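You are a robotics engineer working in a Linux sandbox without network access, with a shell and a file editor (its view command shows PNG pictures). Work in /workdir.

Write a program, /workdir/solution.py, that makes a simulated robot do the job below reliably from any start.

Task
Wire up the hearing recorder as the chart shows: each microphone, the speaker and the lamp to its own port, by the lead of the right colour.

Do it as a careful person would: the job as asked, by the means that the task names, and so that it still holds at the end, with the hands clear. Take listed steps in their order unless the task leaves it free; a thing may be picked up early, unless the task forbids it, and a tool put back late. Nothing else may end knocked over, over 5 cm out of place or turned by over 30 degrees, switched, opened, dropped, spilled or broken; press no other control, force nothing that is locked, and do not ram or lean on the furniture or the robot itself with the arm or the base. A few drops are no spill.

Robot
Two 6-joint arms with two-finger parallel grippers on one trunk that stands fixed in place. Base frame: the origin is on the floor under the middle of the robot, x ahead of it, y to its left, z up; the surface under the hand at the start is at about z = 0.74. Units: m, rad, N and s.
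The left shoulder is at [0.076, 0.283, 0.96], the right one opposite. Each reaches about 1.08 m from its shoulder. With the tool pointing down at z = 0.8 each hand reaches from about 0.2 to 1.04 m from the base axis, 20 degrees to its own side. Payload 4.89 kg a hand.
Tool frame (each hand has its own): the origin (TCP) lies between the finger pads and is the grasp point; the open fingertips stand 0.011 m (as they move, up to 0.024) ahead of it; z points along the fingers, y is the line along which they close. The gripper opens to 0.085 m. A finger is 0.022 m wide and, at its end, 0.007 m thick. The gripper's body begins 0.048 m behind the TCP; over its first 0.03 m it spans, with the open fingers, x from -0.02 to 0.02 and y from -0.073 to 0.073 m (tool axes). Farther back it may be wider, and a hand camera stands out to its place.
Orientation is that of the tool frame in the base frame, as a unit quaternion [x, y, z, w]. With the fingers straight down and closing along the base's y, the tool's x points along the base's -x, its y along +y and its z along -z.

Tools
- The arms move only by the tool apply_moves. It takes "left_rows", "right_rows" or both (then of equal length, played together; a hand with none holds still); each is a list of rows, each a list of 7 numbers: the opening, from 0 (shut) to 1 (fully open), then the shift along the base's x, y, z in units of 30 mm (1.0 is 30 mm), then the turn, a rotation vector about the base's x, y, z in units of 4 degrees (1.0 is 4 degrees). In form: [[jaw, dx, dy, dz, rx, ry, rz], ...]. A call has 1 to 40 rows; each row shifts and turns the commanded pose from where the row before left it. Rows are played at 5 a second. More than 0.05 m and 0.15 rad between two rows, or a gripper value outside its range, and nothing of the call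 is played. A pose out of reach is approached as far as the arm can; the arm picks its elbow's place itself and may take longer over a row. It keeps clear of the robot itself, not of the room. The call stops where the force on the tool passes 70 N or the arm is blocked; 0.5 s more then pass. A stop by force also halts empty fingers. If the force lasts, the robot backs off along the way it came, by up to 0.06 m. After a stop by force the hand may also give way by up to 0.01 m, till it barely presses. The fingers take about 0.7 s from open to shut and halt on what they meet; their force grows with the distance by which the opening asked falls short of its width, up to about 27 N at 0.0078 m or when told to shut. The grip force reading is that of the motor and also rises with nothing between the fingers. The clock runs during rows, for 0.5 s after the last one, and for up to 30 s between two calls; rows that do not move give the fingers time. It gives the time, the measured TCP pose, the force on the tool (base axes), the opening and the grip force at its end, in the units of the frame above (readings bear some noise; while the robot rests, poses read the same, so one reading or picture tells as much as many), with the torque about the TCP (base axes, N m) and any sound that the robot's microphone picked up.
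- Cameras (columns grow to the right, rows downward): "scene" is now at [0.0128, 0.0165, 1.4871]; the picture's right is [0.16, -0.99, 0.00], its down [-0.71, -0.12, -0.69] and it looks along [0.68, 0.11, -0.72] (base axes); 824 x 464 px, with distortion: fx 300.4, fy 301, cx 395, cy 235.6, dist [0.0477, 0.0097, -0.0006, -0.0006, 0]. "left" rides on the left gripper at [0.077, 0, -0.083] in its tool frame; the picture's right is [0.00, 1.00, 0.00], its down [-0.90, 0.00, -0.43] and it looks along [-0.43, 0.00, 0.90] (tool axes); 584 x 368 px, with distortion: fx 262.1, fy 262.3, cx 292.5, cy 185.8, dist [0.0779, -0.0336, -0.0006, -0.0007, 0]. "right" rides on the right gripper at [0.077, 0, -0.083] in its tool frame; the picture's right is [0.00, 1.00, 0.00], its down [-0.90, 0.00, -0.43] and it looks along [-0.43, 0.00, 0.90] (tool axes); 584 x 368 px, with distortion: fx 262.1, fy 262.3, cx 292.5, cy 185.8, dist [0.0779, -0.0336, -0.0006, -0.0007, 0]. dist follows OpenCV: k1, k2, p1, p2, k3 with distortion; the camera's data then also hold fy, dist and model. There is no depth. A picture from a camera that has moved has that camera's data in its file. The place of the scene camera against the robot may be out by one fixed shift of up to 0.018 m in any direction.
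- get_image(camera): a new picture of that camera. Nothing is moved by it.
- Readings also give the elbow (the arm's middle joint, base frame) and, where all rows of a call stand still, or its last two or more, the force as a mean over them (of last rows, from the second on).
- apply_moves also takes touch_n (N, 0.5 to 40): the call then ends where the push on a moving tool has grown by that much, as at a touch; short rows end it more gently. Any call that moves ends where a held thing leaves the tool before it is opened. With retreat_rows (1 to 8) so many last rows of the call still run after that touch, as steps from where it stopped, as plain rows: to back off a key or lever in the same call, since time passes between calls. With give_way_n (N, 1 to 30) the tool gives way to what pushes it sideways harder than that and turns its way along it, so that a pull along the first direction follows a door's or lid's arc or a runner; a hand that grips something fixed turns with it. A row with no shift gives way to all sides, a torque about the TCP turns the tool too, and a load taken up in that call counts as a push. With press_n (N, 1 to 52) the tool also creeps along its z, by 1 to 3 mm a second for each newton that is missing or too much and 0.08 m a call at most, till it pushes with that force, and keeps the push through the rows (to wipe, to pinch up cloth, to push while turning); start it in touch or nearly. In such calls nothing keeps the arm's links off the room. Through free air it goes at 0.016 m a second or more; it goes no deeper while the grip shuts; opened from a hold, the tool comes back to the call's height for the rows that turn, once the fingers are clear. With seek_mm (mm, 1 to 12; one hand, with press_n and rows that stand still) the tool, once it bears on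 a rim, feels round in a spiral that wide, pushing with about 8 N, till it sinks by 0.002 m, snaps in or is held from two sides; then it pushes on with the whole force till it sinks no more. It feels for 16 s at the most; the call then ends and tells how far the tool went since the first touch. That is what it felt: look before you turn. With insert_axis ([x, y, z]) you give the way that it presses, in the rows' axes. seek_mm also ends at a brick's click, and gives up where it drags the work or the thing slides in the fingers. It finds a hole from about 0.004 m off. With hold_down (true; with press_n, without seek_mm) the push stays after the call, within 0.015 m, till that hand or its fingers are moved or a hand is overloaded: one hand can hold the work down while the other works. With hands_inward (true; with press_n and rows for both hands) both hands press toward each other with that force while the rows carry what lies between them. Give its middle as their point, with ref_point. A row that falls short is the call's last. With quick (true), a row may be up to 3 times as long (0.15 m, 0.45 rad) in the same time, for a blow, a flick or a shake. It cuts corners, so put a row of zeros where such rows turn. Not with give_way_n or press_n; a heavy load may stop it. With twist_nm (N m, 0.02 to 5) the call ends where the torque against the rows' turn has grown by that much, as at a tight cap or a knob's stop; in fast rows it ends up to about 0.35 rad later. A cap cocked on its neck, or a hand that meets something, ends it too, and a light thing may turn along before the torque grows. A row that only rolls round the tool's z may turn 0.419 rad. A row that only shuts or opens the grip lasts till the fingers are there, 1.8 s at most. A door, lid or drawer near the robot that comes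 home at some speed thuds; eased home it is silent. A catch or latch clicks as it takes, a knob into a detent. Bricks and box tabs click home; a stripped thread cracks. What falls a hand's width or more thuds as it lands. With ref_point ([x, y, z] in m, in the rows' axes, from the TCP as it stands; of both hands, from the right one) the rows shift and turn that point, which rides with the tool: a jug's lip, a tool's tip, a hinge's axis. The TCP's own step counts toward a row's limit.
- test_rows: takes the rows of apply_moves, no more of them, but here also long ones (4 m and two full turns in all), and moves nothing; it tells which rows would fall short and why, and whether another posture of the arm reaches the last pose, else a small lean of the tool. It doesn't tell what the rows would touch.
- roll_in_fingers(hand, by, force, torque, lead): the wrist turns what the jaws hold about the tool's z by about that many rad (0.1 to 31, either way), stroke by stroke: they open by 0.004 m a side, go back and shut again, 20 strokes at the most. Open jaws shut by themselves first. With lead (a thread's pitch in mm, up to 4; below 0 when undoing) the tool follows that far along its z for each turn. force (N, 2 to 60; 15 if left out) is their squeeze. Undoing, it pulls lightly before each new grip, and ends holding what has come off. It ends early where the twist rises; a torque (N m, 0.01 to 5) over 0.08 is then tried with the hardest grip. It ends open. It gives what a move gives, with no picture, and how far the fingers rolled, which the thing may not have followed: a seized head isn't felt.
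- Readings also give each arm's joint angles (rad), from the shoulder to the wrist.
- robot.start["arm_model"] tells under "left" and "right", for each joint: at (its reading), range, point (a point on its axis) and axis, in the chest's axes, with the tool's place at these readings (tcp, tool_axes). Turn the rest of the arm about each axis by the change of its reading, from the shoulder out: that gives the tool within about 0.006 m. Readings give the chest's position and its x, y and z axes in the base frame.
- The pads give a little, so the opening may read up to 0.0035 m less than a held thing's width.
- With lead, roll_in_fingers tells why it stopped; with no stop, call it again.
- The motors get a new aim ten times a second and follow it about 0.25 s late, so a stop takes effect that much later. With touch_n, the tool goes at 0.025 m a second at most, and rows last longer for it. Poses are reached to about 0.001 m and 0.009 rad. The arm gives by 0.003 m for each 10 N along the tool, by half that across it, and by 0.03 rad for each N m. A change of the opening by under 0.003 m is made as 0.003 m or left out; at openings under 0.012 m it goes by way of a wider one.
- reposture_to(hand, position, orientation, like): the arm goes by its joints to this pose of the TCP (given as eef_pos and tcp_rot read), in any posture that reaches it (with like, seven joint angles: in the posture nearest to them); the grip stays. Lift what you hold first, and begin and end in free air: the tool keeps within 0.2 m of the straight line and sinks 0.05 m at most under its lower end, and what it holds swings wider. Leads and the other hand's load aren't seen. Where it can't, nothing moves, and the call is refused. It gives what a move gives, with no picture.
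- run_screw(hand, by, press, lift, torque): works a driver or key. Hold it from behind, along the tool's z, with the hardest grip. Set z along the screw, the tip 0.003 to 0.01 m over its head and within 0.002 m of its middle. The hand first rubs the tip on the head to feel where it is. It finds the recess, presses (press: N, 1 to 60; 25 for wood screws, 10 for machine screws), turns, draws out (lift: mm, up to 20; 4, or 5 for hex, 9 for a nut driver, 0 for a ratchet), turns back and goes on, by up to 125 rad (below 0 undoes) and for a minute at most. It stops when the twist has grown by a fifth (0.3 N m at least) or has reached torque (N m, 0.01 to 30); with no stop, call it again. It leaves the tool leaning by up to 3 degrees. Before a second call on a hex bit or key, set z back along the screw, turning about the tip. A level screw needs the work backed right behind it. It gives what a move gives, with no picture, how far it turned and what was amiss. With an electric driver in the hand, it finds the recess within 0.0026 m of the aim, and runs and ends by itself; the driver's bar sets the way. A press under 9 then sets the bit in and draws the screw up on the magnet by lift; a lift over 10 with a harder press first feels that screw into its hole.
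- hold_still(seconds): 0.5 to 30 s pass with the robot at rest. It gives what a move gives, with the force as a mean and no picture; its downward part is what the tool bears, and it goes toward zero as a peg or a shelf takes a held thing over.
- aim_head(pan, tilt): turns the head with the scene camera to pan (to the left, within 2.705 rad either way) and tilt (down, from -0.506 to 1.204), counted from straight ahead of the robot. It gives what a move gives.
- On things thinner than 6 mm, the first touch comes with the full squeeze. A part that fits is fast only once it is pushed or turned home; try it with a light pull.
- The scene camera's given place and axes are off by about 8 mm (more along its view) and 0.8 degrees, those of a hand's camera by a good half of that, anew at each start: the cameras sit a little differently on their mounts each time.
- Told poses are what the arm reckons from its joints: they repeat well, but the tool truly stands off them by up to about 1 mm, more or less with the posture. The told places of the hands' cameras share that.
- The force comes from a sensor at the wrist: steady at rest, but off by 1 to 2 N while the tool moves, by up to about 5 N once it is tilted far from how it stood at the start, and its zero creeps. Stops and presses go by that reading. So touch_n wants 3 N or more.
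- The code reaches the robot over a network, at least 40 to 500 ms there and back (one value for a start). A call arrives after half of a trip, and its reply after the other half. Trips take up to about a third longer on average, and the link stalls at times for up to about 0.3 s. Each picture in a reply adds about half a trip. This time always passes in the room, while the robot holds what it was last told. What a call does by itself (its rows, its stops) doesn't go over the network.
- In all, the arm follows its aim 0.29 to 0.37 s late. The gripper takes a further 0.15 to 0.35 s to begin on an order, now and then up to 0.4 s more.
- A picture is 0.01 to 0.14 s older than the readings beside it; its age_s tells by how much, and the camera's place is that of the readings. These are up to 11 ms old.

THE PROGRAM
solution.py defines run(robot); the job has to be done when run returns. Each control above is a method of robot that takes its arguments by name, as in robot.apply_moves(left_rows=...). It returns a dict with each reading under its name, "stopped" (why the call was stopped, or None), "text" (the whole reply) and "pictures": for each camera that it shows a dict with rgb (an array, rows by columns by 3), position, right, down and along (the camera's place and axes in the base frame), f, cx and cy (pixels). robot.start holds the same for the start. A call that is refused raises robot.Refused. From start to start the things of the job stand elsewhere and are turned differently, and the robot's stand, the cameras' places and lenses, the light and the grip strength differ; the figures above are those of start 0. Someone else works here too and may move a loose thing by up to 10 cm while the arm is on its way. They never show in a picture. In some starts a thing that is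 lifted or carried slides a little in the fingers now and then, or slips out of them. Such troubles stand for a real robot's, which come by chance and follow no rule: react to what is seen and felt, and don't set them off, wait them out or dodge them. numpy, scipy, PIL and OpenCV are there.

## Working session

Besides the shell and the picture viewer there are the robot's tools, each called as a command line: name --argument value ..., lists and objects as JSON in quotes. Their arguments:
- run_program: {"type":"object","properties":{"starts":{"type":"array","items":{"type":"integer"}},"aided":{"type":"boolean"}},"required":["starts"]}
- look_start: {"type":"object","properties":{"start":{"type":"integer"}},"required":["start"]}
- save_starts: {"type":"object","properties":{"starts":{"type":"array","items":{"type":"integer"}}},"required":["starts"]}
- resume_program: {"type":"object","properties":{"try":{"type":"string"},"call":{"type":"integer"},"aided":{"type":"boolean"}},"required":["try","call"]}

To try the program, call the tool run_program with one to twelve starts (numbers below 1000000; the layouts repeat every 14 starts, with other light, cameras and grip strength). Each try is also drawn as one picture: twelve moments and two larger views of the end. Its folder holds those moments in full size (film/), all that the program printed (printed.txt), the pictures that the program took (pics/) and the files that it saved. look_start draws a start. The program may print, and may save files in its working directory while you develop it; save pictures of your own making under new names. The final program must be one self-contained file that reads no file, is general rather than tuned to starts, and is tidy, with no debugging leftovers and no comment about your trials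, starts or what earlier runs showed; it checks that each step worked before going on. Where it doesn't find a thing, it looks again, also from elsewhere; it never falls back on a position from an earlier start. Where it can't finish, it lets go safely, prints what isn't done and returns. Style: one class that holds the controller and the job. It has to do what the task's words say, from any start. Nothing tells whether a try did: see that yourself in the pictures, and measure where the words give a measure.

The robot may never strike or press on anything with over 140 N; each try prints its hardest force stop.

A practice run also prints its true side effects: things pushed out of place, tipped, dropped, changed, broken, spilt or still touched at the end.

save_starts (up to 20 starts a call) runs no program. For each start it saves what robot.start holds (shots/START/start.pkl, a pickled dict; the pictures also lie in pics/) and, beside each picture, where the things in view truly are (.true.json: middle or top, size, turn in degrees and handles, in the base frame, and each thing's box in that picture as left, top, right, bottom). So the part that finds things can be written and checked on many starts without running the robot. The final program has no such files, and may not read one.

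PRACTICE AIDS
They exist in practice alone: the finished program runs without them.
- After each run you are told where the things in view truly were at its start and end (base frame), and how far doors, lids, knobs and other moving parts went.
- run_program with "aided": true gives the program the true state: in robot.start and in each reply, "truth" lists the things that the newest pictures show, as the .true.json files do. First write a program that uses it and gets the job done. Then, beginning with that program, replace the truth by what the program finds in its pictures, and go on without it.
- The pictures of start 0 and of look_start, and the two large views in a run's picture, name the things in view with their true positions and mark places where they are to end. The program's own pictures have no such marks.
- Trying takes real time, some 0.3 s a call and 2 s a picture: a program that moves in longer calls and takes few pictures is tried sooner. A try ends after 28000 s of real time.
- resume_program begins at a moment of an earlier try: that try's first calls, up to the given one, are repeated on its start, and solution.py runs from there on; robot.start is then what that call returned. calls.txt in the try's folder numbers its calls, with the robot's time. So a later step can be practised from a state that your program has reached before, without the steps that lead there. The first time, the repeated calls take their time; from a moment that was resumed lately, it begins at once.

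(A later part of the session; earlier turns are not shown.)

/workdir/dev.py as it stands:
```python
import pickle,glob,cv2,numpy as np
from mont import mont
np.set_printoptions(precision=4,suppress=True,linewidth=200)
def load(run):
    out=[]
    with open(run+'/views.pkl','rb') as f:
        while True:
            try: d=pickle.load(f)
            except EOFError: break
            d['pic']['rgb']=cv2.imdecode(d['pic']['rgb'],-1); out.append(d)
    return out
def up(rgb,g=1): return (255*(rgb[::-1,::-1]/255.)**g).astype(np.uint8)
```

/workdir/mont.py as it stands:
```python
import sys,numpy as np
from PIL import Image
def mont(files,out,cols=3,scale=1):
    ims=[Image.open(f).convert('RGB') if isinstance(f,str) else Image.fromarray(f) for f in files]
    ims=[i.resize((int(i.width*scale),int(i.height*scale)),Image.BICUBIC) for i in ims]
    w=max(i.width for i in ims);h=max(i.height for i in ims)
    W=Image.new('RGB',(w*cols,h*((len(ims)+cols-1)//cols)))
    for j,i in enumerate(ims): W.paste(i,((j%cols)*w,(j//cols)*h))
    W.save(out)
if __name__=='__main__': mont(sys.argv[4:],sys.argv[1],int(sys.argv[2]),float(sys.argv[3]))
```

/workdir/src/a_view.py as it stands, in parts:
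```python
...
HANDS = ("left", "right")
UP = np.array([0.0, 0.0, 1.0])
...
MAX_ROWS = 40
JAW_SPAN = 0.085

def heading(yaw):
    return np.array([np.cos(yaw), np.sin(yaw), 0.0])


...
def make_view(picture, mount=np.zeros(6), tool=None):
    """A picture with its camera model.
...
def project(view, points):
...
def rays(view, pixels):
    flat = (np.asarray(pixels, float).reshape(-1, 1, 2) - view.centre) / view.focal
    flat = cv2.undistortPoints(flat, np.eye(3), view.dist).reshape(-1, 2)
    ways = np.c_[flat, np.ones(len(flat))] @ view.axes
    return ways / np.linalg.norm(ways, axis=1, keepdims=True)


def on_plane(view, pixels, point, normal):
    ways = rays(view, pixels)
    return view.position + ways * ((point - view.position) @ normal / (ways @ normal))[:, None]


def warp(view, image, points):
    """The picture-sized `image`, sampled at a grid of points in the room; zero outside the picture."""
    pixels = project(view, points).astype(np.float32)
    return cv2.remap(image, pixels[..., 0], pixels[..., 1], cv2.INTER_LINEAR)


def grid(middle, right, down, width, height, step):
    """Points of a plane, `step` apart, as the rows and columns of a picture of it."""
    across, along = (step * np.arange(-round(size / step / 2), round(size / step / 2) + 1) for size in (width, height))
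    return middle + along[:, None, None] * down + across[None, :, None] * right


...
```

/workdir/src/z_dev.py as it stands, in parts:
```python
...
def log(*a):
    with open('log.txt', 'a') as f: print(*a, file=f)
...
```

run_program --starts '[54,17,52,35,14,16,57,50,41,19]' --aided true

```text
start 54: the program ran to its end; ended at 79 s after 50 calls; force stops 0; side effects: none; picture: runs/012_start54/film.png
truly, at the start (base frame, m): red lead middle [0.674, 0.268, 0.753]; red plug middle [0.783, 0.233, 0.756], turned -90.0 degrees; red plug middle [0.783, 0.305, 0.756], turned -90.0 degrees; blue lead middle [0.673, 0.398, 0.753]; blue plug middle [0.783, 0.363, 0.756], turned -90.0 degrees; blue plug middle [0.782, 0.435, 0.756], turned -90.0 degrees; green lead middle [0.674, 0.138, 0.753]; green plug middle [0.784, 0.103, 0.756], turned -90.0 degrees; green plug middle [0.784, 0.175, 0.756], turned -90.0 degrees; yellow lead middle [0.675, 0.008, 0.753]; yellow plug middle [0.784, 0.045, 0.756], turned -90.0 degrees; yellow plug middle [0.785, -0.027, 0.756], turned -90.0 degrees; white lead middle [0.676, -0.252, 0.753]; white plug middle [0.786, -0.215, 0.756], turned -90.0 degrees; white plug middle [0.786, -0.287, 0.756], turned -90.0 degrees; orange lead middle [0.676, -0.122, 0.753]
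truly, at the end (base frame, m): red lead middle [0.674, 0.268, 0.753]; red plug middle [0.783, 0.233, 0.756], turned -90.0 degrees; red plug middle [0.783, 0.305, 0.756], turned -90.0 degrees; blue lead middle [0.673, 0.398, 0.753]; blue plug middle [0.783, 0.363, 0.756], turned -90.0 degrees; blue plug middle [0.782, 0.435, 0.756], turned -90.0 degrees; green lead middle [0.674, 0.138, 0.753]; green plug middle [0.784, 0.103, 0.756], turned -90.0 degrees; green plug middle [0.784, 0.175, 0.756], turned -90.0 degrees; yellow lead middle [0.675, 0.008, 0.753]; yellow plug middle [0.784, 0.045, 0.756], turned -90.0 degrees; yellow plug middle [0.785, -0.027, 0.756], turned -90.0 degrees; white lead middle [0.676, -0.252, 0.753]; white plug middle [0.786, -0.215, 0.756], turned -90.0 degrees; white plug middle [0.786, -0.287, 0.756], turned -90.0 degrees; orange lead middle [0.676, -0.122, 0.753]

start 17: the program ran to its end; ended at 65 s after 50 calls; force stops 0; side effects: none; picture: runs/012_start17/film.png
truly, at the start (base frame, m): red lead middle [0.668, 0.27, 0.753]; red plug middle [0.777, 0.234, 0.756], turned -90.0 degrees; red plug middle [0.777, 0.306, 0.756], turned -90.0 degrees; blue lead middle [0.668, 0.4, 0.753]; blue plug middle [0.777, 0.364, 0.756], turned -90.0 degrees; blue plug middle [0.777, 0.436, 0.756], turned -90.0 degrees; green lead middle [0.668, 0.14, 0.753]; green plug middle [0.777, 0.104, 0.756], turned -90.0 degrees; green plug middle [0.777, 0.176, 0.756], turned -90.0 degrees; yellow lead middle [0.668, 0.01, 0.753]; yellow plug middle [0.777, 0.046, 0.756], turned -90.0 degrees; yellow plug middle [0.777, -0.026, 0.756], turned -90.0 degrees; white lead middle [0.668, -0.25, 0.753]; white plug middle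 [0.777, -0.214, 0.756], turned -90.0 degrees; white plug middle [0.777, -0.286, 0.756], turned -90.0 degrees; orange lead middle [0.668, -0.12, 0.753]
truly, at the end (base frame, m): red lead middle [0.668, 0.27, 0.753]; red plug middle [0.777, 0.234, 0.756], turned -90.0 degrees; red plug middle [0.777, 0.306, 0.756], turned -90.0 degrees; blue lead middle [0.668, 0.4, 0.753]; blue plug middle [0.777, 0.364, 0.756], turned -90.0 degrees; blue plug middle [0.777, 0.436, 0.756], turned -90.0 degrees; green lead middle [0.668, 0.14, 0.753]; green plug middle [0.777, 0.104, 0.756], turned -90.0 degrees; green plug middle [0.777, 0.176, 0.756], turned -90.0 degrees; yellow lead middle [0.668, 0.01, 0.753]; yellow plug middle [0.777, 0.046, 0.756], turned -90.0 degrees; yellow plug middle [0.777, -0.026, 0.756], turned -90.0 degrees; white lead middle [0.668, -0.25, 0.753]; white plug middle [0.777, -0.214, 0.756], turned -90.0 degrees; white plug middle [0.777, -0.286, 0.756], turned -90.0 degrees; orange lead middle [0.668, -0.12, 0.753]

start 52: the program ran to its end; ended at 67 s after 50 calls; force stops 0; side effects: none; picture: runs/012_start52/film.png
truly, at the start (base frame, m): red lead middle [0.728, 0.219, 0.753]; red plug middle [0.836, 0.181, 0.756], turned -91.0 degrees; red plug middle [0.838, 0.253, 0.756], turned -92.0 degrees; blue lead middle [0.731, 0.35, 0.753]; blue plug middle [0.839, 0.311, 0.756], turned -91.0 degrees; blue plug middle [0.841, 0.383, 0.756], turned -92.0 degrees; green lead middle [0.724, 0.09, 0.753]; green plug middle [0.832, 0.051, 0.756], turned -91.0 degrees; green plug middle [0.834, 0.123, 0.756], turned -92.0 degrees; yellow lead middle [0.721, -0.04, 0.753]; yellow plug middle [0.831, -0.007, 0.756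], turned -92.0 degrees; yellow plug middle [0.829, -0.079, 0.756], turned -91.0 degrees; white lead middle [0.714, -0.3, 0.753]; white plug middle [0.824, -0.267, 0.756], turned -92.0 degrees; white plug middle [0.822, -0.339, 0.756], turned -91.0 degrees; orange lead middle [0.717, -0.17, 0.753]
truly, at the end (base frame, m): red lead middle [0.728, 0.219, 0.753]; red plug middle [0.836, 0.181, 0.756], turned -91.0 degrees; red plug middle [0.838, 0.253, 0.756], turned -92.0 degrees; blue lead middle [0.731, 0.35, 0.753]; blue plug middle [0.839, 0.311, 0.756], turned -91.0 degrees; blue plug middle [0.841, 0.383, 0.756], turned -92.0 degrees; green lead middle [0.724, 0.09, 0.753]; green plug middle [0.832, 0.051, 0.756], turned -91.0 degrees; green plug middle [0.834, 0.123, 0.756], turned -92.0 degrees; yellow lead middle [0.721, -0.04, 0.753]; yellow plug middle [0.831, -0.007, 0.756], turned -92.0 degrees; yellow plug middle [0.829, -0.079, 0.756], turned -91.0 degrees; white lead middle [0.714, -0.3, 0.753]; white plug middle [0.824, -0.267, 0.756], turned -92.0 degrees; white plug middle [0.822, -0.339, 0.756], turned -91.0 degrees; orange lead middle [0.717, -0.17, 0.753]

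start 35: the program ran to its end; ended at 70 s after 50 calls; force stops 0; side effects: none; picture: runs/012_start35/film.png
truly, at the start (base frame, m): red lead middle [0.668, 0.22, 0.753]; red plug middle [0.777, 0.184, 0.756], turned -90.0 degrees; red plug middle [0.777, 0.256, 0.756], turned -90.0 degrees; blue lead middle [0.668, 0.35, 0.753]; blue plug middle [0.777, 0.314, 0.756], turned -90.0 degrees; blue plug middle [0.777, 0.386, 0.756], turned -90.0 degrees; green lead middle [0.668, 0.09, 0.753]; green plug middle [0.777, 0.054, 0.756], turned -90.0 degrees; green plug middle [0.777, 0.126, 0.756], turned -90.0 degrees; yellow lead middle [0.668, -0.04, 0.753]; yellow plug middle [0.777, -0.004, 0.756], turned -90.0 degrees; yellow plug middle [0.777, -0.076, 0.756], turned -90.0 degrees; white lead middle [0.668, -0.3, 0.753]; white plug middle [0.777, -0.264, 0.756], turned -90.0 degrees; white plug middle [0.777, -0.336, 0.756], turned -90.0 degrees; orange lead middle [0.668, -0.17, 0.753]
truly, at the end (base frame, m): red lead middle [0.668, 0.22, 0.753]; red plug middle [0.777, 0.184, 0.756], turned -90.0 degrees; red plug middle [0.777, 0.256, 0.756], turned -90.0 degrees; blue lead middle [0.668, 0.35, 0.753]; blue plug middle [0.777, 0.314, 0.756], turned -90.0 degrees; blue plug middle [0.777, 0.386, 0.756], turned -90.0 degrees; green lead middle [0.668, 0.09, 0.753]; green plug middle [0.777, 0.054, 0.756], turned -90.0 degrees; green plug middle [0.777, 0.126, 0.756], turned -90.0 degrees; yellow lead middle [0.668, -0.04, 0.753]; yellow plug middle [0.777, -0.004, 0.756], turned -90.0 degrees; yellow plug middle [0.777, -0.076, 0.756], turned -90.0 degrees; white lead middle [0.668, -0.3, 0.753]; white plug middle [0.777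, -0.264, 0.756], turned -90.0 degrees; white plug middle [0.777, -0.336, 0.756], turned -90.0 degrees; orange lead middle [0.668, -0.17, 0.753]

start 14: the program ran to its end; ended at 73 s after 50 calls; force stops 0; side effects: none; picture: runs/012_start14/film.png
truly, at the start (base frame, m): red lead middle [0.668, 0.27, 0.753]; red plug middle [0.777, 0.234, 0.756], turned -90.0 degrees; red plug middle [0.777, 0.306, 0.756], turned -90.0 degrees; blue lead middle [0.668, 0.4, 0.753]; blue plug middle [0.777, 0.364, 0.756], turned -90.0 degrees; blue plug middle [0.777, 0.436, 0.756], turned -90.0 degrees; green lead middle [0.668, 0.14, 0.753]; green plug middle [0.777, 0.104, 0.756], turned -90.0 degrees; green plug middle [0.777, 0.176, 0.756], turned -90.0 degrees; yellow lead middle [0.668, 0.01, 0.753]; yellow plug middle [0.777, 0.046, 0.756], turned -90.0 degrees; yellow plug middle [0.777, -0.026, 0.756], turned -90.0 degrees; white lead middle [0.668, -0.25, 0.753]; white plug middle [0.777, -0.214, 0.756], turned -90.0 degrees; white plug middle [0.777, -0.286, 0.756], turned -90.0 degrees; orange lead middle [0.668, -0.12, 0.753]
truly, at the end (base frame, m): red lead middle [0.668, 0.27, 0.753]; red plug middle [0.777, 0.234, 0.756], turned -90.0 degrees; red plug middle [0.777, 0.306, 0.756], turned -90.0 degrees; blue lead middle [0.668, 0.4, 0.753]; blue plug middle [0.777, 0.364, 0.756], turned -90.0 degrees; blue plug middle [0.777, 0.436, 0.756], turned -90.0 degrees; green lead middle [0.668, 0.14, 0.753]; green plug middle [0.777, 0.104, 0.756], turned -90.0 degrees; green plug middle [0.777, 0.176, 0.756], turned -90.0 degrees; yellow lead middle [0.668, 0.01, 0.753]; yellow plug middle [0.777, 0.046, 0.756], turned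 -90.0 degrees; yellow plug middle [0.777, -0.026, 0.756], turned -90.0 degrees; white lead middle [0.668, -0.25, 0.753]; white plug middle [0.777, -0.214, 0.756], turned -90.0 degrees; white plug middle [0.777, -0.286, 0.756], turned -90.0 degrees; orange lead middle [0.668, -0.12, 0.753]

start 16: the program ran to its end; ended at 61 s after 50 calls; force stops 0; side effects: none; picture: runs/012_start16/film.png
truly, at the start (base frame, m): red lead middle [0.668, 0.32, 0.753]; red plug middle [0.777, 0.284, 0.756], turned -90.0 degrees; red plug middle [0.777, 0.356, 0.756], turned -90.0 degrees; blue lead middle [0.668, 0.45, 0.753]; blue plug middle [0.777, 0.414, 0.756], turned -90.0 degrees; blue plug middle [0.777, 0.486, 0.756], turned -90.0 degrees; green lead middle [0.668, 0.19, 0.753]; green plug middle [0.777, 0.154, 0.756], turned -90.0 degrees; green plug middle [0.777, 0.226, 0.756], turned -90.0 degrees; yellow lead middle [0.668, 0.06, 0.753]; yellow plug middle [0.777, 0.096, 0.756], turned -90.0 degrees; yellow plug middle [0.777, 0.024, 0.756], turned -90.0 degrees; white lead middle [0.668, -0.2, 0.753]; white plug middle [0.777, -0.164, 0.756], turned -90.0 degrees; white plug middle [0.777, -0.236, 0.756], turned -90.0 degrees; orange lead middle [0.668, -0.07, 0.753]
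truly, at the end (base frame, m): red lead middle [0.668, 0.32, 0.753]; red plug middle [0.777, 0.284, 0.756], turned -90.0 degrees; red plug middle [0.777, 0.356, 0.756], turned -90.0 degrees; blue lead middle [0.668, 0.45, 0.753]; blue plug middle [0.777, 0.414, 0.756], turned -90.0 degrees; blue plug middle [0.777, 0.486, 0.756], turned -90.0 degrees; green lead middle [0.668, 0.19, 0.753]; green plug middle [0.777, 0.154, 0.756], turned -90.0 degrees; green plug middle [0.777, 0.226, 0.756], turned -90.0 degrees; yellow lead middle [0.668, 0.06, 0.753]; yellow plug middle [0.777, 0.096, 0.756], turned -90.0 degrees; yellow plug middle [0.777, 0.024, 0.756], turned -90.0 degrees; white lead middle [0.668, -0.2, 0.753]; white plug middle [0.777, -0.164, 0.756], turned -90.0 degrees; white plug middle [0.777, -0.236, 0.756], turned -90.0 degrees; orange lead middle [0.668, -0.07, 0.753]

start 57: the program ran to its end; ended at 75 s after 50 calls; force stops 0; side effects: none; picture: runs/012_start57/film.png
truly, at the start (base frame, m): red lead middle [0.668, 0.27, 0.753]; red plug middle [0.777, 0.234, 0.756], turned -90.0 degrees; red plug middle [0.777, 0.306, 0.756], turned -90.0 degrees; blue lead middle [0.668, 0.4, 0.753]; blue plug middle [0.777, 0.364, 0.756], turned -90.0 degrees; blue plug middle [0.777, 0.436, 0.756], turned -90.0 degrees; green lead middle [0.668, 0.14, 0.753]; green plug middle [0.777, 0.104, 0.756], turned -90.0 degrees; green plug middle [0.777, 0.176, 0.756], turned -90.0 degrees; yellow lead middle [0.668, 0.01, 0.753]; yellow plug middle [0.777, 0.046, 0.756], turned -90.0 degrees; yellow plug middle [0.777, -0.026, 0.756], turned -90.0 degrees; white lead middle [0.668, -0.25, 0.753]; white plug middle [0.777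, -0.214, 0.756], turned -90.0 degrees; white plug middle [0.777, -0.286, 0.756], turned -90.0 degrees; orange lead middle [0.668, -0.12, 0.753]
truly, at the end (base frame, m): red lead middle [0.668, 0.27, 0.753]; red plug middle [0.777, 0.234, 0.756], turned -90.0 degrees; red plug middle [0.777, 0.306, 0.756], turned -90.0 degrees; blue lead middle [0.668, 0.4, 0.753]; blue plug middle [0.777, 0.364, 0.756], turned -90.0 degrees; blue plug middle [0.777, 0.436, 0.756], turned -90.0 degrees; green lead middle [0.668, 0.14, 0.753]; green plug middle [0.777, 0.104, 0.756], turned -90.0 degrees; green plug middle [0.777, 0.176, 0.756], turned -90.0 degrees; yellow lead middle [0.668, 0.01, 0.753]; yellow plug middle [0.777, 0.046, 0.756], turned -90.0 degrees; yellow plug middle [0.777, -0.026, 0.756], turned -90.0 degrees; white lead middle [0.668, -0.25, 0.753]; white plug middle [0.777, -0.214, 0.756], turned -90.0 degrees; white plug middle [0.777, -0.286, 0.756], turned -90.0 degrees; orange lead middle [0.668, -0.12, 0.753]

start 50: the program ran to its end; ended at 67 s after 50 calls; force stops 0; side effects: none; picture: runs/012_start50/film.png
truly, at the start (base frame, m): red lead middle [0.668, 0.27, 0.753]; red plug middle [0.777, 0.234, 0.756], turned -90.0 degrees; red plug middle [0.777, 0.306, 0.756], turned -90.0 degrees; blue lead middle [0.668, 0.4, 0.753]; blue plug middle [0.777, 0.364, 0.756], turned -90.0 degrees; blue plug middle [0.777, 0.436, 0.756], turned -90.0 degrees; green lead middle [0.668, 0.14, 0.753]; green plug middle [0.777, 0.104, 0.756], turned -90.0 degrees; green plug middle [0.777, 0.176, 0.756], turned -90.0 degrees; yellow lead middle [0.668, 0.01, 0.753]; yellow plug middle [0.777, 0.046, 0.756], turned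 -90.0 degrees; yellow plug middle [0.777, -0.026, 0.756], turned -90.0 degrees; white lead middle [0.668, -0.25, 0.753]; white plug middle [0.777, -0.214, 0.756], turned -90.0 degrees; white plug middle [0.777, -0.286, 0.756], turned -90.0 degrees; orange lead middle [0.668, -0.12, 0.753]
truly, at the end (base frame, m): red lead middle [0.668, 0.27, 0.753]; red plug middle [0.777, 0.234, 0.756], turned -90.0 degrees; red plug middle [0.777, 0.306, 0.756], turned -90.0 degrees; blue lead middle [0.668, 0.4, 0.753]; blue plug middle [0.777, 0.364, 0.756], turned -90.0 degrees; blue plug middle [0.777, 0.436, 0.756], turned -90.0 degrees; green lead middle [0.668, 0.14, 0.753]; green plug middle [0.777, 0.104, 0.756], turned -90.0 degrees; green plug middle [0.777, 0.176, 0.756], turned -90.0 degrees; yellow lead middle [0.668, 0.01, 0.753]; yellow plug middle [0.777, 0.046, 0.756], turned -90.0 degrees; yellow plug middle [0.777, -0.026, 0.756], turned -90.0 degrees; white lead middle [0.668, -0.25, 0.753]; white plug middle [0.777, -0.214, 0.756], turned -90.0 degrees; white plug middle [0.777, -0.286, 0.756], turned -90.0 degrees; orange lead middle [0.668, -0.12, 0.753]

start 41: the program ran to its end; ended at 66 s after 50 calls; force stops 0; side effects: none; picture: runs/012_start41/film.png
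truly, at the start (base frame, m): red lead middle [0.734, 0.116, 0.753]; red plug middle [0.844, 0.082, 0.756], turned -89.0 degrees; red plug middle [0.843, 0.154, 0.756], turned -89.0 degrees; blue lead middle [0.733, 0.246, 0.753]; blue plug middle [0.842, 0.212, 0.756], turned -89.0 degrees; blue plug middle [0.842, 0.284, 0.756], turned -89.0 degrees; green lead middle [0.735, -0.013, 0.753]; green plug middle [0.845, -0.048, 0.756], turned -89.0 degrees; green plug middle [0.844, 0.024, 0.756], turned -89.0 degrees; yellow lead middle [0.736, -0.144, 0.753]; yellow plug middle [0.845, -0.106, 0.756], turned -89.0 degrees; yellow plug middle [0.846, -0.178, 0.756], turned -89.0 degrees; white lead middle [0.739, -0.403, 0.753]; white plug middle [0.848, -0.366, 0.756], turned -90.0 degrees; white plug middle [0.849, -0.438, 0.756], turned -89.0 degrees; orange lead middle [0.738, -0.274, 0.753]
truly, at the end (base frame, m): red lead middle [0.734, 0.116, 0.753]; red plug middle [0.844, 0.082, 0.756], turned -89.0 degrees; red plug middle [0.843, 0.154, 0.756], turned -89.0 degrees; blue lead middle [0.733, 0.246, 0.753]; blue plug middle [0.842, 0.212, 0.756], turned -89.0 degrees; blue plug middle [0.842, 0.284, 0.756], turned -89.0 degrees; green lead middle [0.735, -0.013, 0.753]; green plug middle [0.845, -0.048, 0.756], turned -89.0 degrees; green plug middle [0.844, 0.024, 0.756], turned -89.0 degrees; yellow lead middle [0.736, -0.144, 0.753]; yellow plug middle [0.845, -0.106, 0.756], turned -89.0 degrees; yellow plug middle [0.846, -0.178, 0.756], turned -89.0 degrees; white lead middle [0.739, -0.403, 0.753]; white plug middle [0.848, -0.366, 0.756], turned -90.0 degrees; white plug middle [0.849, -0.438, 0.756], turned -89.0 degrees; orange lead middle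 [0.738, -0.274, 0.753]

start 19: the program ran to its end; ended at 81 s after 50 calls; force stops 0; side effects: none; picture: runs/012_start19/film.png
truly, at the start (base frame, m): red lead middle [0.733, 0.216, 0.753]; red plug middle [0.843, 0.181, 0.756], turned -90.0 degrees; red plug middle [0.843, 0.253, 0.756], turned -90.0 degrees; blue lead middle [0.733, 0.346, 0.753]; blue plug middle [0.842, 0.311, 0.756], turned -90.0 degrees; blue plug middle [0.842, 0.383, 0.756], turned -90.0 degrees; green lead middle [0.734, 0.086, 0.753]; green plug middle [0.844, 0.051, 0.756], turned -90.0 degrees; green plug middle [0.843, 0.123, 0.756], turned -90.0 degrees; yellow lead middle [0.735, -0.044, 0.753]; yellow plug middle [0.844, -0.007, 0.756], turned -90.0 degrees; yellow plug middle [0.845, -0.079, 0.756], turned -90.0 degrees; white lead middle [0.737, -0.304, 0.753]; white plug middle [0.846, -0.267, 0.756], turned -90.0 degrees; white plug middle [0.846, -0.339, 0.756], turned -90.0 degrees; orange lead middle [0.736, -0.174, 0.753]
truly, at the end (base frame, m): red lead middle [0.733, 0.216, 0.753]; red plug middle [0.843, 0.181, 0.756], turned -90.0 degrees; red plug middle [0.843, 0.253, 0.756], turned -90.0 degrees; blue lead middle [0.733, 0.346, 0.753]; blue plug middle [0.842, 0.311, 0.756], turned -90.0 degrees; blue plug middle [0.842, 0.383, 0.756], turned -90.0 degrees; green lead middle [0.734, 0.086, 0.753]; green plug middle [0.844, 0.051, 0.756], turned -90.0 degrees; green plug middle [0.843, 0.123, 0.756], turned -90.0 degrees; yellow lead middle [0.735, -0.044, 0.753]; yellow plug middle [0.844, -0.007, 0.756], turned -90.0 degrees; yellow plug middle [0.845, -0.079, 0.756], turned -90.0 degrees; white lead middle [0.737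, -0.304, 0.753]; white plug middle [0.846, -0.267, 0.756], turned -90.0 degrees; white plug middle [0.846, -0.339, 0.756], turned -90.0 degrees; orange lead middle [0.736, -0.174, 0.753]
```

```bash
cd /workdir; ls runs; grep -h frame runs/0[12]*/log.txt; rm -f v/a.png; python3 -c "
from dev import *
L=[]
for R in sorted(glob.glob('runs/*/views.pkl'))[1:]:
    D=load(R[:-10]); S=[d for d in D if d['tag']=='station']; L+=[up(S[2]['pic']['rgb'])[40:300],up(S[8]['pic']['rgb'])[40:300]]
mont(L,'v/a.png',4,.75)"
```

```text
002_start0
003_start0
004_start0
005_start0
006_start0
007_start0
010_start0
011_start0
012_start14
012_start16
012_start17
012_start19
012_start35
012_start41
012_start50
012_start52
012_start54
012_start57
frame [0.84  0.062 0.74 ] -1.1457628381749114
frame [0.8506 0.0804 0.74  ] 0.14062775635529426
frame [0.842 0.128 0.74 ] 0.5729386976827769
frame [0.8362 0.0686 0.74  ] -0.3542371618248936
frame [ 0.9171 -0.0041  0.74  ] 0.06790381583528927
frame [0.848 0.016 0.74 ] 0.0
frame [ 0.907 -0.092  0.74 ] -0.2864765102766838
frame [0.836 0.074 0.74 ] 1.7183580016555202
frame [0.903  0.0315 0.74  ] -1.8542371618248894
frame [0.85 0.08 0.74] -0.5729386976837311
frame [0.836 0.074 0.74 ] 0.5729386976827769
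```

View /workdir/v/a.png

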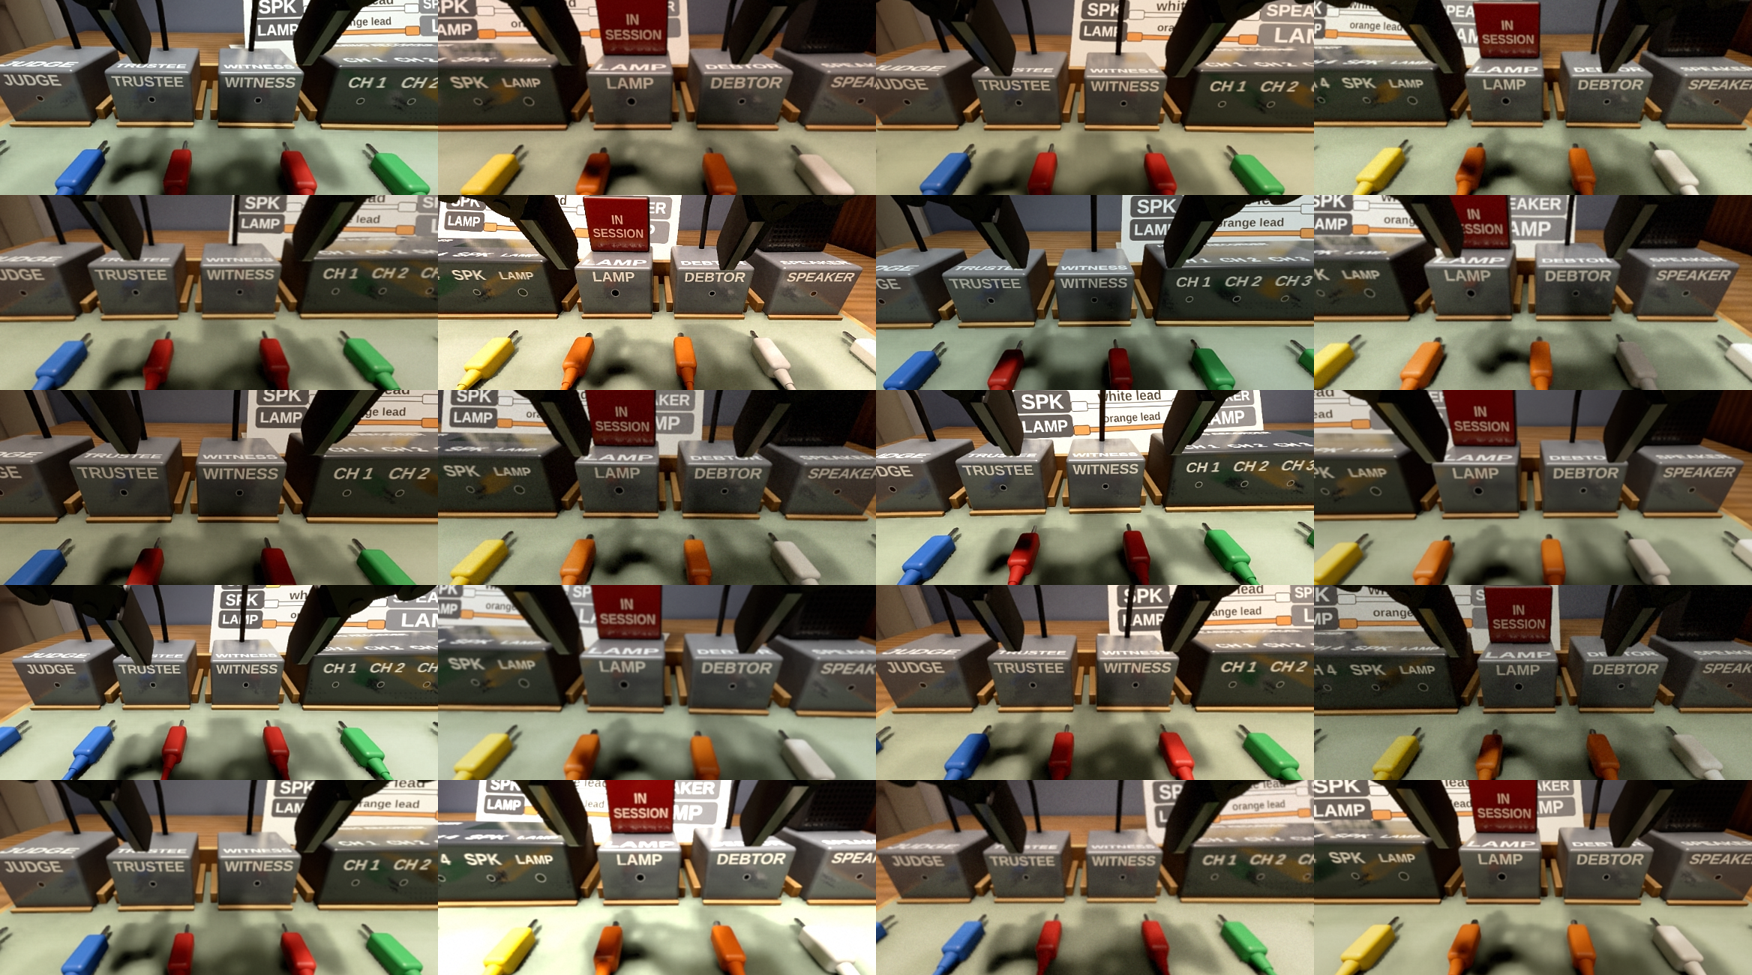

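```bash
cd /workdir; cat > src/c_sock.py <<'E'


# Sockets

def find_rings(view, middle, yaw, width, height, least=0.6):
    """Sockets (a dark hole in a light ring) on the upright plane through `middle`: pixels and scores."""
    step = 0.0003
    points = grid(middle, heading(yaw - np.pi / 2), -UP, width + 0.012, height + 0.012, step)
    face = warp(view, np.sqrt(view.rgb.mean(-1, dtype=np.float32) + 4), points)
    radius = np.hypot(*np.mgrid[-18:19, -18:19]) * step
    window = (radius < 0.0055).astype(np.float32)
    score = np.zeros(np.subtract(face.shape, 36), np.float32)
    for (hole, rim), depth in itertools.product(RINGS, (0.5, 3.0)):
        model = np.where(radius < hole, -depth, radius < rim).astype(np.float32)
        model = cv2.GaussianBlur(model, (0, 0), 1.6)
        match = cv2.matchTemplate(face, model, cv2.TM_CCOEFF_NORMED, mask=window)
        score = np.maximum(score, np.nan_to_num(match, posinf=0))
    score[cv2.erode(face, np.ones((25, 25)))[18:-18, 18:-18] < 1.9] = 0
    spots = np.argwhere((score > least) & (score == cv2.dilate(score, np.ones((15, 15)))))
    spots = [(r, c) for r, c in spots if 0 < r < score.shape[0] - 1 and 0 < c < score.shape[1] - 1]
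    places = []
    for row, col in spots:
        down, right = peak_offset(score[row - 1:row + 2, col]), peak_offset(score[row, col - 1:col + 2])
        places.append(points[row + 18, col + 18] + step * (right * heading(yaw - np.pi / 2) - down * UP))
    return project(view, np.reshape(places, (-1, 3))), np.array([score[spot] for spot in spots])


def peak_offset(three):
    return 0.5 * (three[0] - three[2]) / min(three[0] - 2 * three[1] + three[2], -1e-9)


def triangulate(sightings):
    """The point nearest to the rays of (view, pixel) pairs, and its worst miss in pixels."""
    across = [np.eye(3) - np.outer(way, way) for way in (rays(view, pixel)[0] for view, pixel in sightings)]
    pull = sum(m @ view.position for m, (view, _) in zip(across, sightings))
    point = np.linalg.lstsq(sum(across), pull, rcond=None)[0]
    return point, max(np.linalg.norm(project(view, point) - pixel) for view, pixel in sightings)


def track_sockets(views, edge, yaw):
    """The row of sockets over the mat's far edge: for each socket, its (view number, pixel) sightings."""
    ahead, left = heading(yaw), heading(yaw + np.pi / 2)
    seen = []
    for number, view in enumerate(views):
        middle = edge + ((view.position - edge) @ left) * left + 0.03 * UP
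        seen += [(number, pixel) for pixel in find_rings(view, middle, yaw, 0.32, 0.05)[0]]
    if len(seen) < 4:
        return []
    number = np.array([n for n, _ in seen])
    origin = np.array([views[n].position for n in number])
    way = np.array([rays(views[n], pixel)[0] for n, pixel in seen])

    def groups(depth):
        """Sightings whose rays meet on the upright plane `depth` behind the edge, at the commonest height."""
        hits = origin + way * (((edge - origin) @ ahead + depth) / (way @ ahead))[:, None]
        close = (np.linalg.norm(hits[:, None] - hits, axis=-1) < 0.003) & (number[:, None] != number)
        level = np.abs(hits[:, None, 2] - hits[:, 2]) < 0.002
        votes = level @ close.sum(1)
        row = level[votes.argmax()] & close.any(1)
        return votes.max(), hits, row

    _, hits, row = max((groups(depth) for depth in np.arange(-0.035, 0.025, 0.001)), key=lambda g: g[0])
    if not row.any():
        return []
    members = np.flatnonzero(np.abs(hits[:, 2] - np.median(hits[row, 2])) < 0.0045)
    members = members[np.argsort(-hits[members] @ left)]
    tracks = []
    for group in np.split(members, 1 + np.flatnonzero(np.abs(np.diff(hits[members] @ left)) > 0.012)):
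        for count in range(len(group), 1, -1):
            fits = [(triangulate([(views[seen[i][0]], seen[i][1]) for i in some])[1], some)
                    for some in itertools.combinations(group, count) if len(set(number[list(some)])) == count]
            if fits and min(fits)[0] < 4:
                tracks.append([seen[i] for i in min(fits)[1]])
                break
    return tracks
E
sed -i 's/^JAW_SPAN = 0.085/JAW_SPAN = 0.085\nRINGS = ((0.0019, 0.0032), (0.0029, 0.0042))/' src/a_view.py
cat > t_sock.py <<'E'
from dev import *
import re,time
for f in ['a_view','c_sock']: exec(open(f'src/{f}.py').read())
def frame(R):
    l=[l for l in open(R+'/log.txt') if l.startswith('frame')][0]; n=list(map(float,re.findall(r'-?\d+\.?\d*',l))); return np.array(n[:3]),np.radians(n[3])
RUNS=[r[:-10] for r in sorted(glob.glob('runs/01[12]*/views.pkl'))]
if __name__=='__main__':
  P=[]
  for R in RUNS:
    D=load(R); e,yaw=frame(R)
    for h in HANDS:
        V=[make_view(d['pic']) for d in D if d['tag']=='station' and d['cam']==h]
        t=time.time();T=track_sockets(V,e,yaw)
        X=[triangulate([(V[n],p) for n,p in t_]) for t_ in T]
        print(R[5:],h[0],round(time.time()-t,1),' '.join(f'{x[0][1]:.3f}/{x[0][2]*1000:.0f}({len(t_)},{x[1]:.1f})' for x,t_ in zip(X,T)))
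        row=[]
        for x,t_ in zip(X,T):
            n,p=t_[len(t_)//2]; c=on_plane(V[n],p,x[0],heading(yaw))[0]
            row.append(up(warp(V[n],V[n].rgb,grid(c,heading(yaw+np.pi/2),UP,.012,.012,.0002)),.6))
        P.append(np.hstack(row))
  mont(P,'v/a.png',2,1)
E
rm -f v/a.png; python3 t_sock.py
```

```text
011_start0 l 0.6 0.332/772(2,0.4) 0.244/772(4,2.2) 0.165/772(4,1.3) 0.127/772(4,1.2) 0.088/771(3,0.8) 0.050/771(3,0.8) 0.012/771(2,0.7) -0.027/772(2,0.7)
011_start0 r 0.6 0.137/770(2,1.0) 0.099/769(3,1.5) 0.060/769(3,1.5) 0.021/767(4,2.6) -0.017/771(4,2.0) -0.096/772(4,2.5) -0.183/771(4,1.9) -0.271/771(3,2.1)
012_start14 l 0.6 0.423/793(3,1.6) 0.350/794(3,1.4) 0.176/793(4,1.5) 0.138/793(4,1.7) 0.100/792(3,0.7) 0.062/792(3,0.9) 0.015/794(2,0.3)
012_start14 r 0.6 0.132/780(2,0.6) 0.094/780(3,1.1) 0.056/780(3,1.1) 0.018/780(3,1.1) -0.020/780(4,1.1) -0.100/779(4,1.4) -0.187/779(3,0.9) -0.275/780(2,0.7)
012_start16 l 0.6 0.488/782(3,2.0) 0.408/791(3,1.7) 0.233/790(4,3.8) 0.195/790(4,3.4) 0.157/792(3,1.6) 0.120/792(3,1.7) 0.074/793(2,1.0)
012_start16 r 0.6 0.223/772(2,0.7) 0.184/772(2,0.7) 0.146/771(3,1.0) 0.108/771(3,0.9) 0.069/772(4,1.4) 0.031/772(4,1.4) -0.049/773(4,0.8) -0.135/772(3,0.9) -0.223/773(2,0.8)
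012_start17 l 0.6 0.426/778(2,1.2) 0.338/777(3,1.1) 0.251/777(4,2.0) 0.171/778(4,2.6) 0.133/777(4,2.0) 0.095/779(3,1.3) 0.058/778(3,1.1) 0.020/778(2,0.5) -0.018/777(2,0.5)
012_start17 r 0.6 0.137/773(2,0.8) 0.100/772(3,1.3) 0.062/772(3,1.3) 0.023/772(4,1.8) -0.015/772(4,1.9) -0.094/772(4,0.9) -0.181/772(4,1.4) -0.270/772(3,1.2)
012_start19 l 0.6 0.370/770(2,1.8) 0.282/771(3,1.6) 0.195/772(3,0.8) 0.116/771(4,2.3) 0.078/771(4,1.9) 0.039/769(3,1.3) 0.001/770(3,1.3) -0.038/770(3,1.3) -0.076/770(2,0.9)
012_start19 r 0.6 0.087/796(2,0.6) 0.049/796(2,0.6) 0.013/794(3,1.3) -0.035/795(3,0.9) -0.167/796(4,0.7) -0.219/794(4,0.9) -0.253/794(3,0.6) -0.313/795(2,0.5)
012_start35 l 0.6 0.386/788(2,0.1) 0.295/791(3,2.2) 0.183/795(4,3.0) 0.128/797(3,4.0) 0.090/800(3,3.6) 0.054/800(3,3.6) 0.017/800(3,3.6) -0.035/791(2,0.8)
012_start35 r 0.6 0.087/794(2,0.3) 0.051/793(2,0.4) 0.013/793(3,0.6) -0.034/794(3,0.6) -0.167/793(4,1.9) -0.218/792(4,2.6) -0.252/792(3,1.5) -0.311/793(3,1.6) -0.350/793(2,0.7)
012_start41 l 0.6 0.274/774(2,0.9) 0.186/775(3,1.1) 0.099/776(4,0.7) 0.019/776(4,1.4) -0.019/775(4,1.4) -0.057/775(3,1.0) -0.096/775(3,1.0) -0.134/775(2,1.0) -0.172/775(2,1.0)
012_start41 r 0.6 -0.012/796(2,1.1) -0.049/796(2,1.1) -0.086/796(2,1.2) -0.130/798(3,3.9) -0.261/794(3,2.7) -0.314/793(3,2.3) -0.348/793(3,2.6) -0.408/794(3,3.3) -0.446/796(2,2.2)
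012_start50 l 0.6 0.423/766(3,2.0) 0.335/767(3,2.2) 0.247/767(4,1.6) 0.168/767(4,2.7) 0.130/768(4,2.7) 0.092/768(3,1.9) 0.054/768(3,2.0) 0.016/769(2,1.6) -0.021/769(2,1.8)
012_start50 r 0.6 0.164/783(2,1.3) 0.128/782(2,1.2) 0.091/783(3,3.3) 0.055/783(3,2.8) 0.018/782(3,2.5) -0.020/780(4,2.9) -0.100/778(4,2.5) -0.188/779(3,2.5)
012_start52 l 0.6 0.363/791(3,1.6) 0.299/793(3,1.4) 0.126/791(4,1.8) 0.088/791(4,2.0) 0.049/789(3,1.4) 0.010/790(3,1.5) -0.037/791(2,0.6)
012_start52 r 0.6 0.114/773(2,0.1) 0.076/773(2,0.1) 0.038/772(3,1.9) -0.001/772(3,1.8) -0.039/773(4,1.9) -0.077/773(4,1.9) -0.157/774(4,1.8) -0.244/774(3,0.8) -0.332/772(2,0.5)
012_start54 l 0.6 0.414/789(3,0.9) 0.350/791(3,0.4) 0.176/790(4,0.9) 0.138/790(4,0.8) 0.100/790(3,0.7) 0.062/790(3,0.8) 0.016/791(2,0.3)
012_start54 r 0.6 0.160/783(2,1.0) 0.124/782(2,0.9) 0.087/783(3,1.4) 0.050/783(3,1.5) 0.012/781(4,2.0) -0.026/781(4,1.7) -0.107/780(4,2.3) -0.193/780(3,2.3) -0.281/781(2,1.9)
012_start57 l 0.6 0.424/771(3,1.0) 0.336/772(3,1.0) 0.248/772(4,0.7) 0.169/772(4,0.9) 0.131/772(4,0.9) 0.093/772(3,0.8) 0.055/772(3,0.8) 0.017/772(2,0.7) -0.021/772(2,0.8)
012_start57 r 0.6 0.166/781(2,1.0) 0.129/781(2,1.0) 0.092/782(3,2.0) 0.055/782(3,1.7) 0.018/780(4,2.2) -0.020/780(4,1.8) -0.100/779(4,1.4) -0.188/779(3,1.8) -0.276/780(2,1.4)
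```

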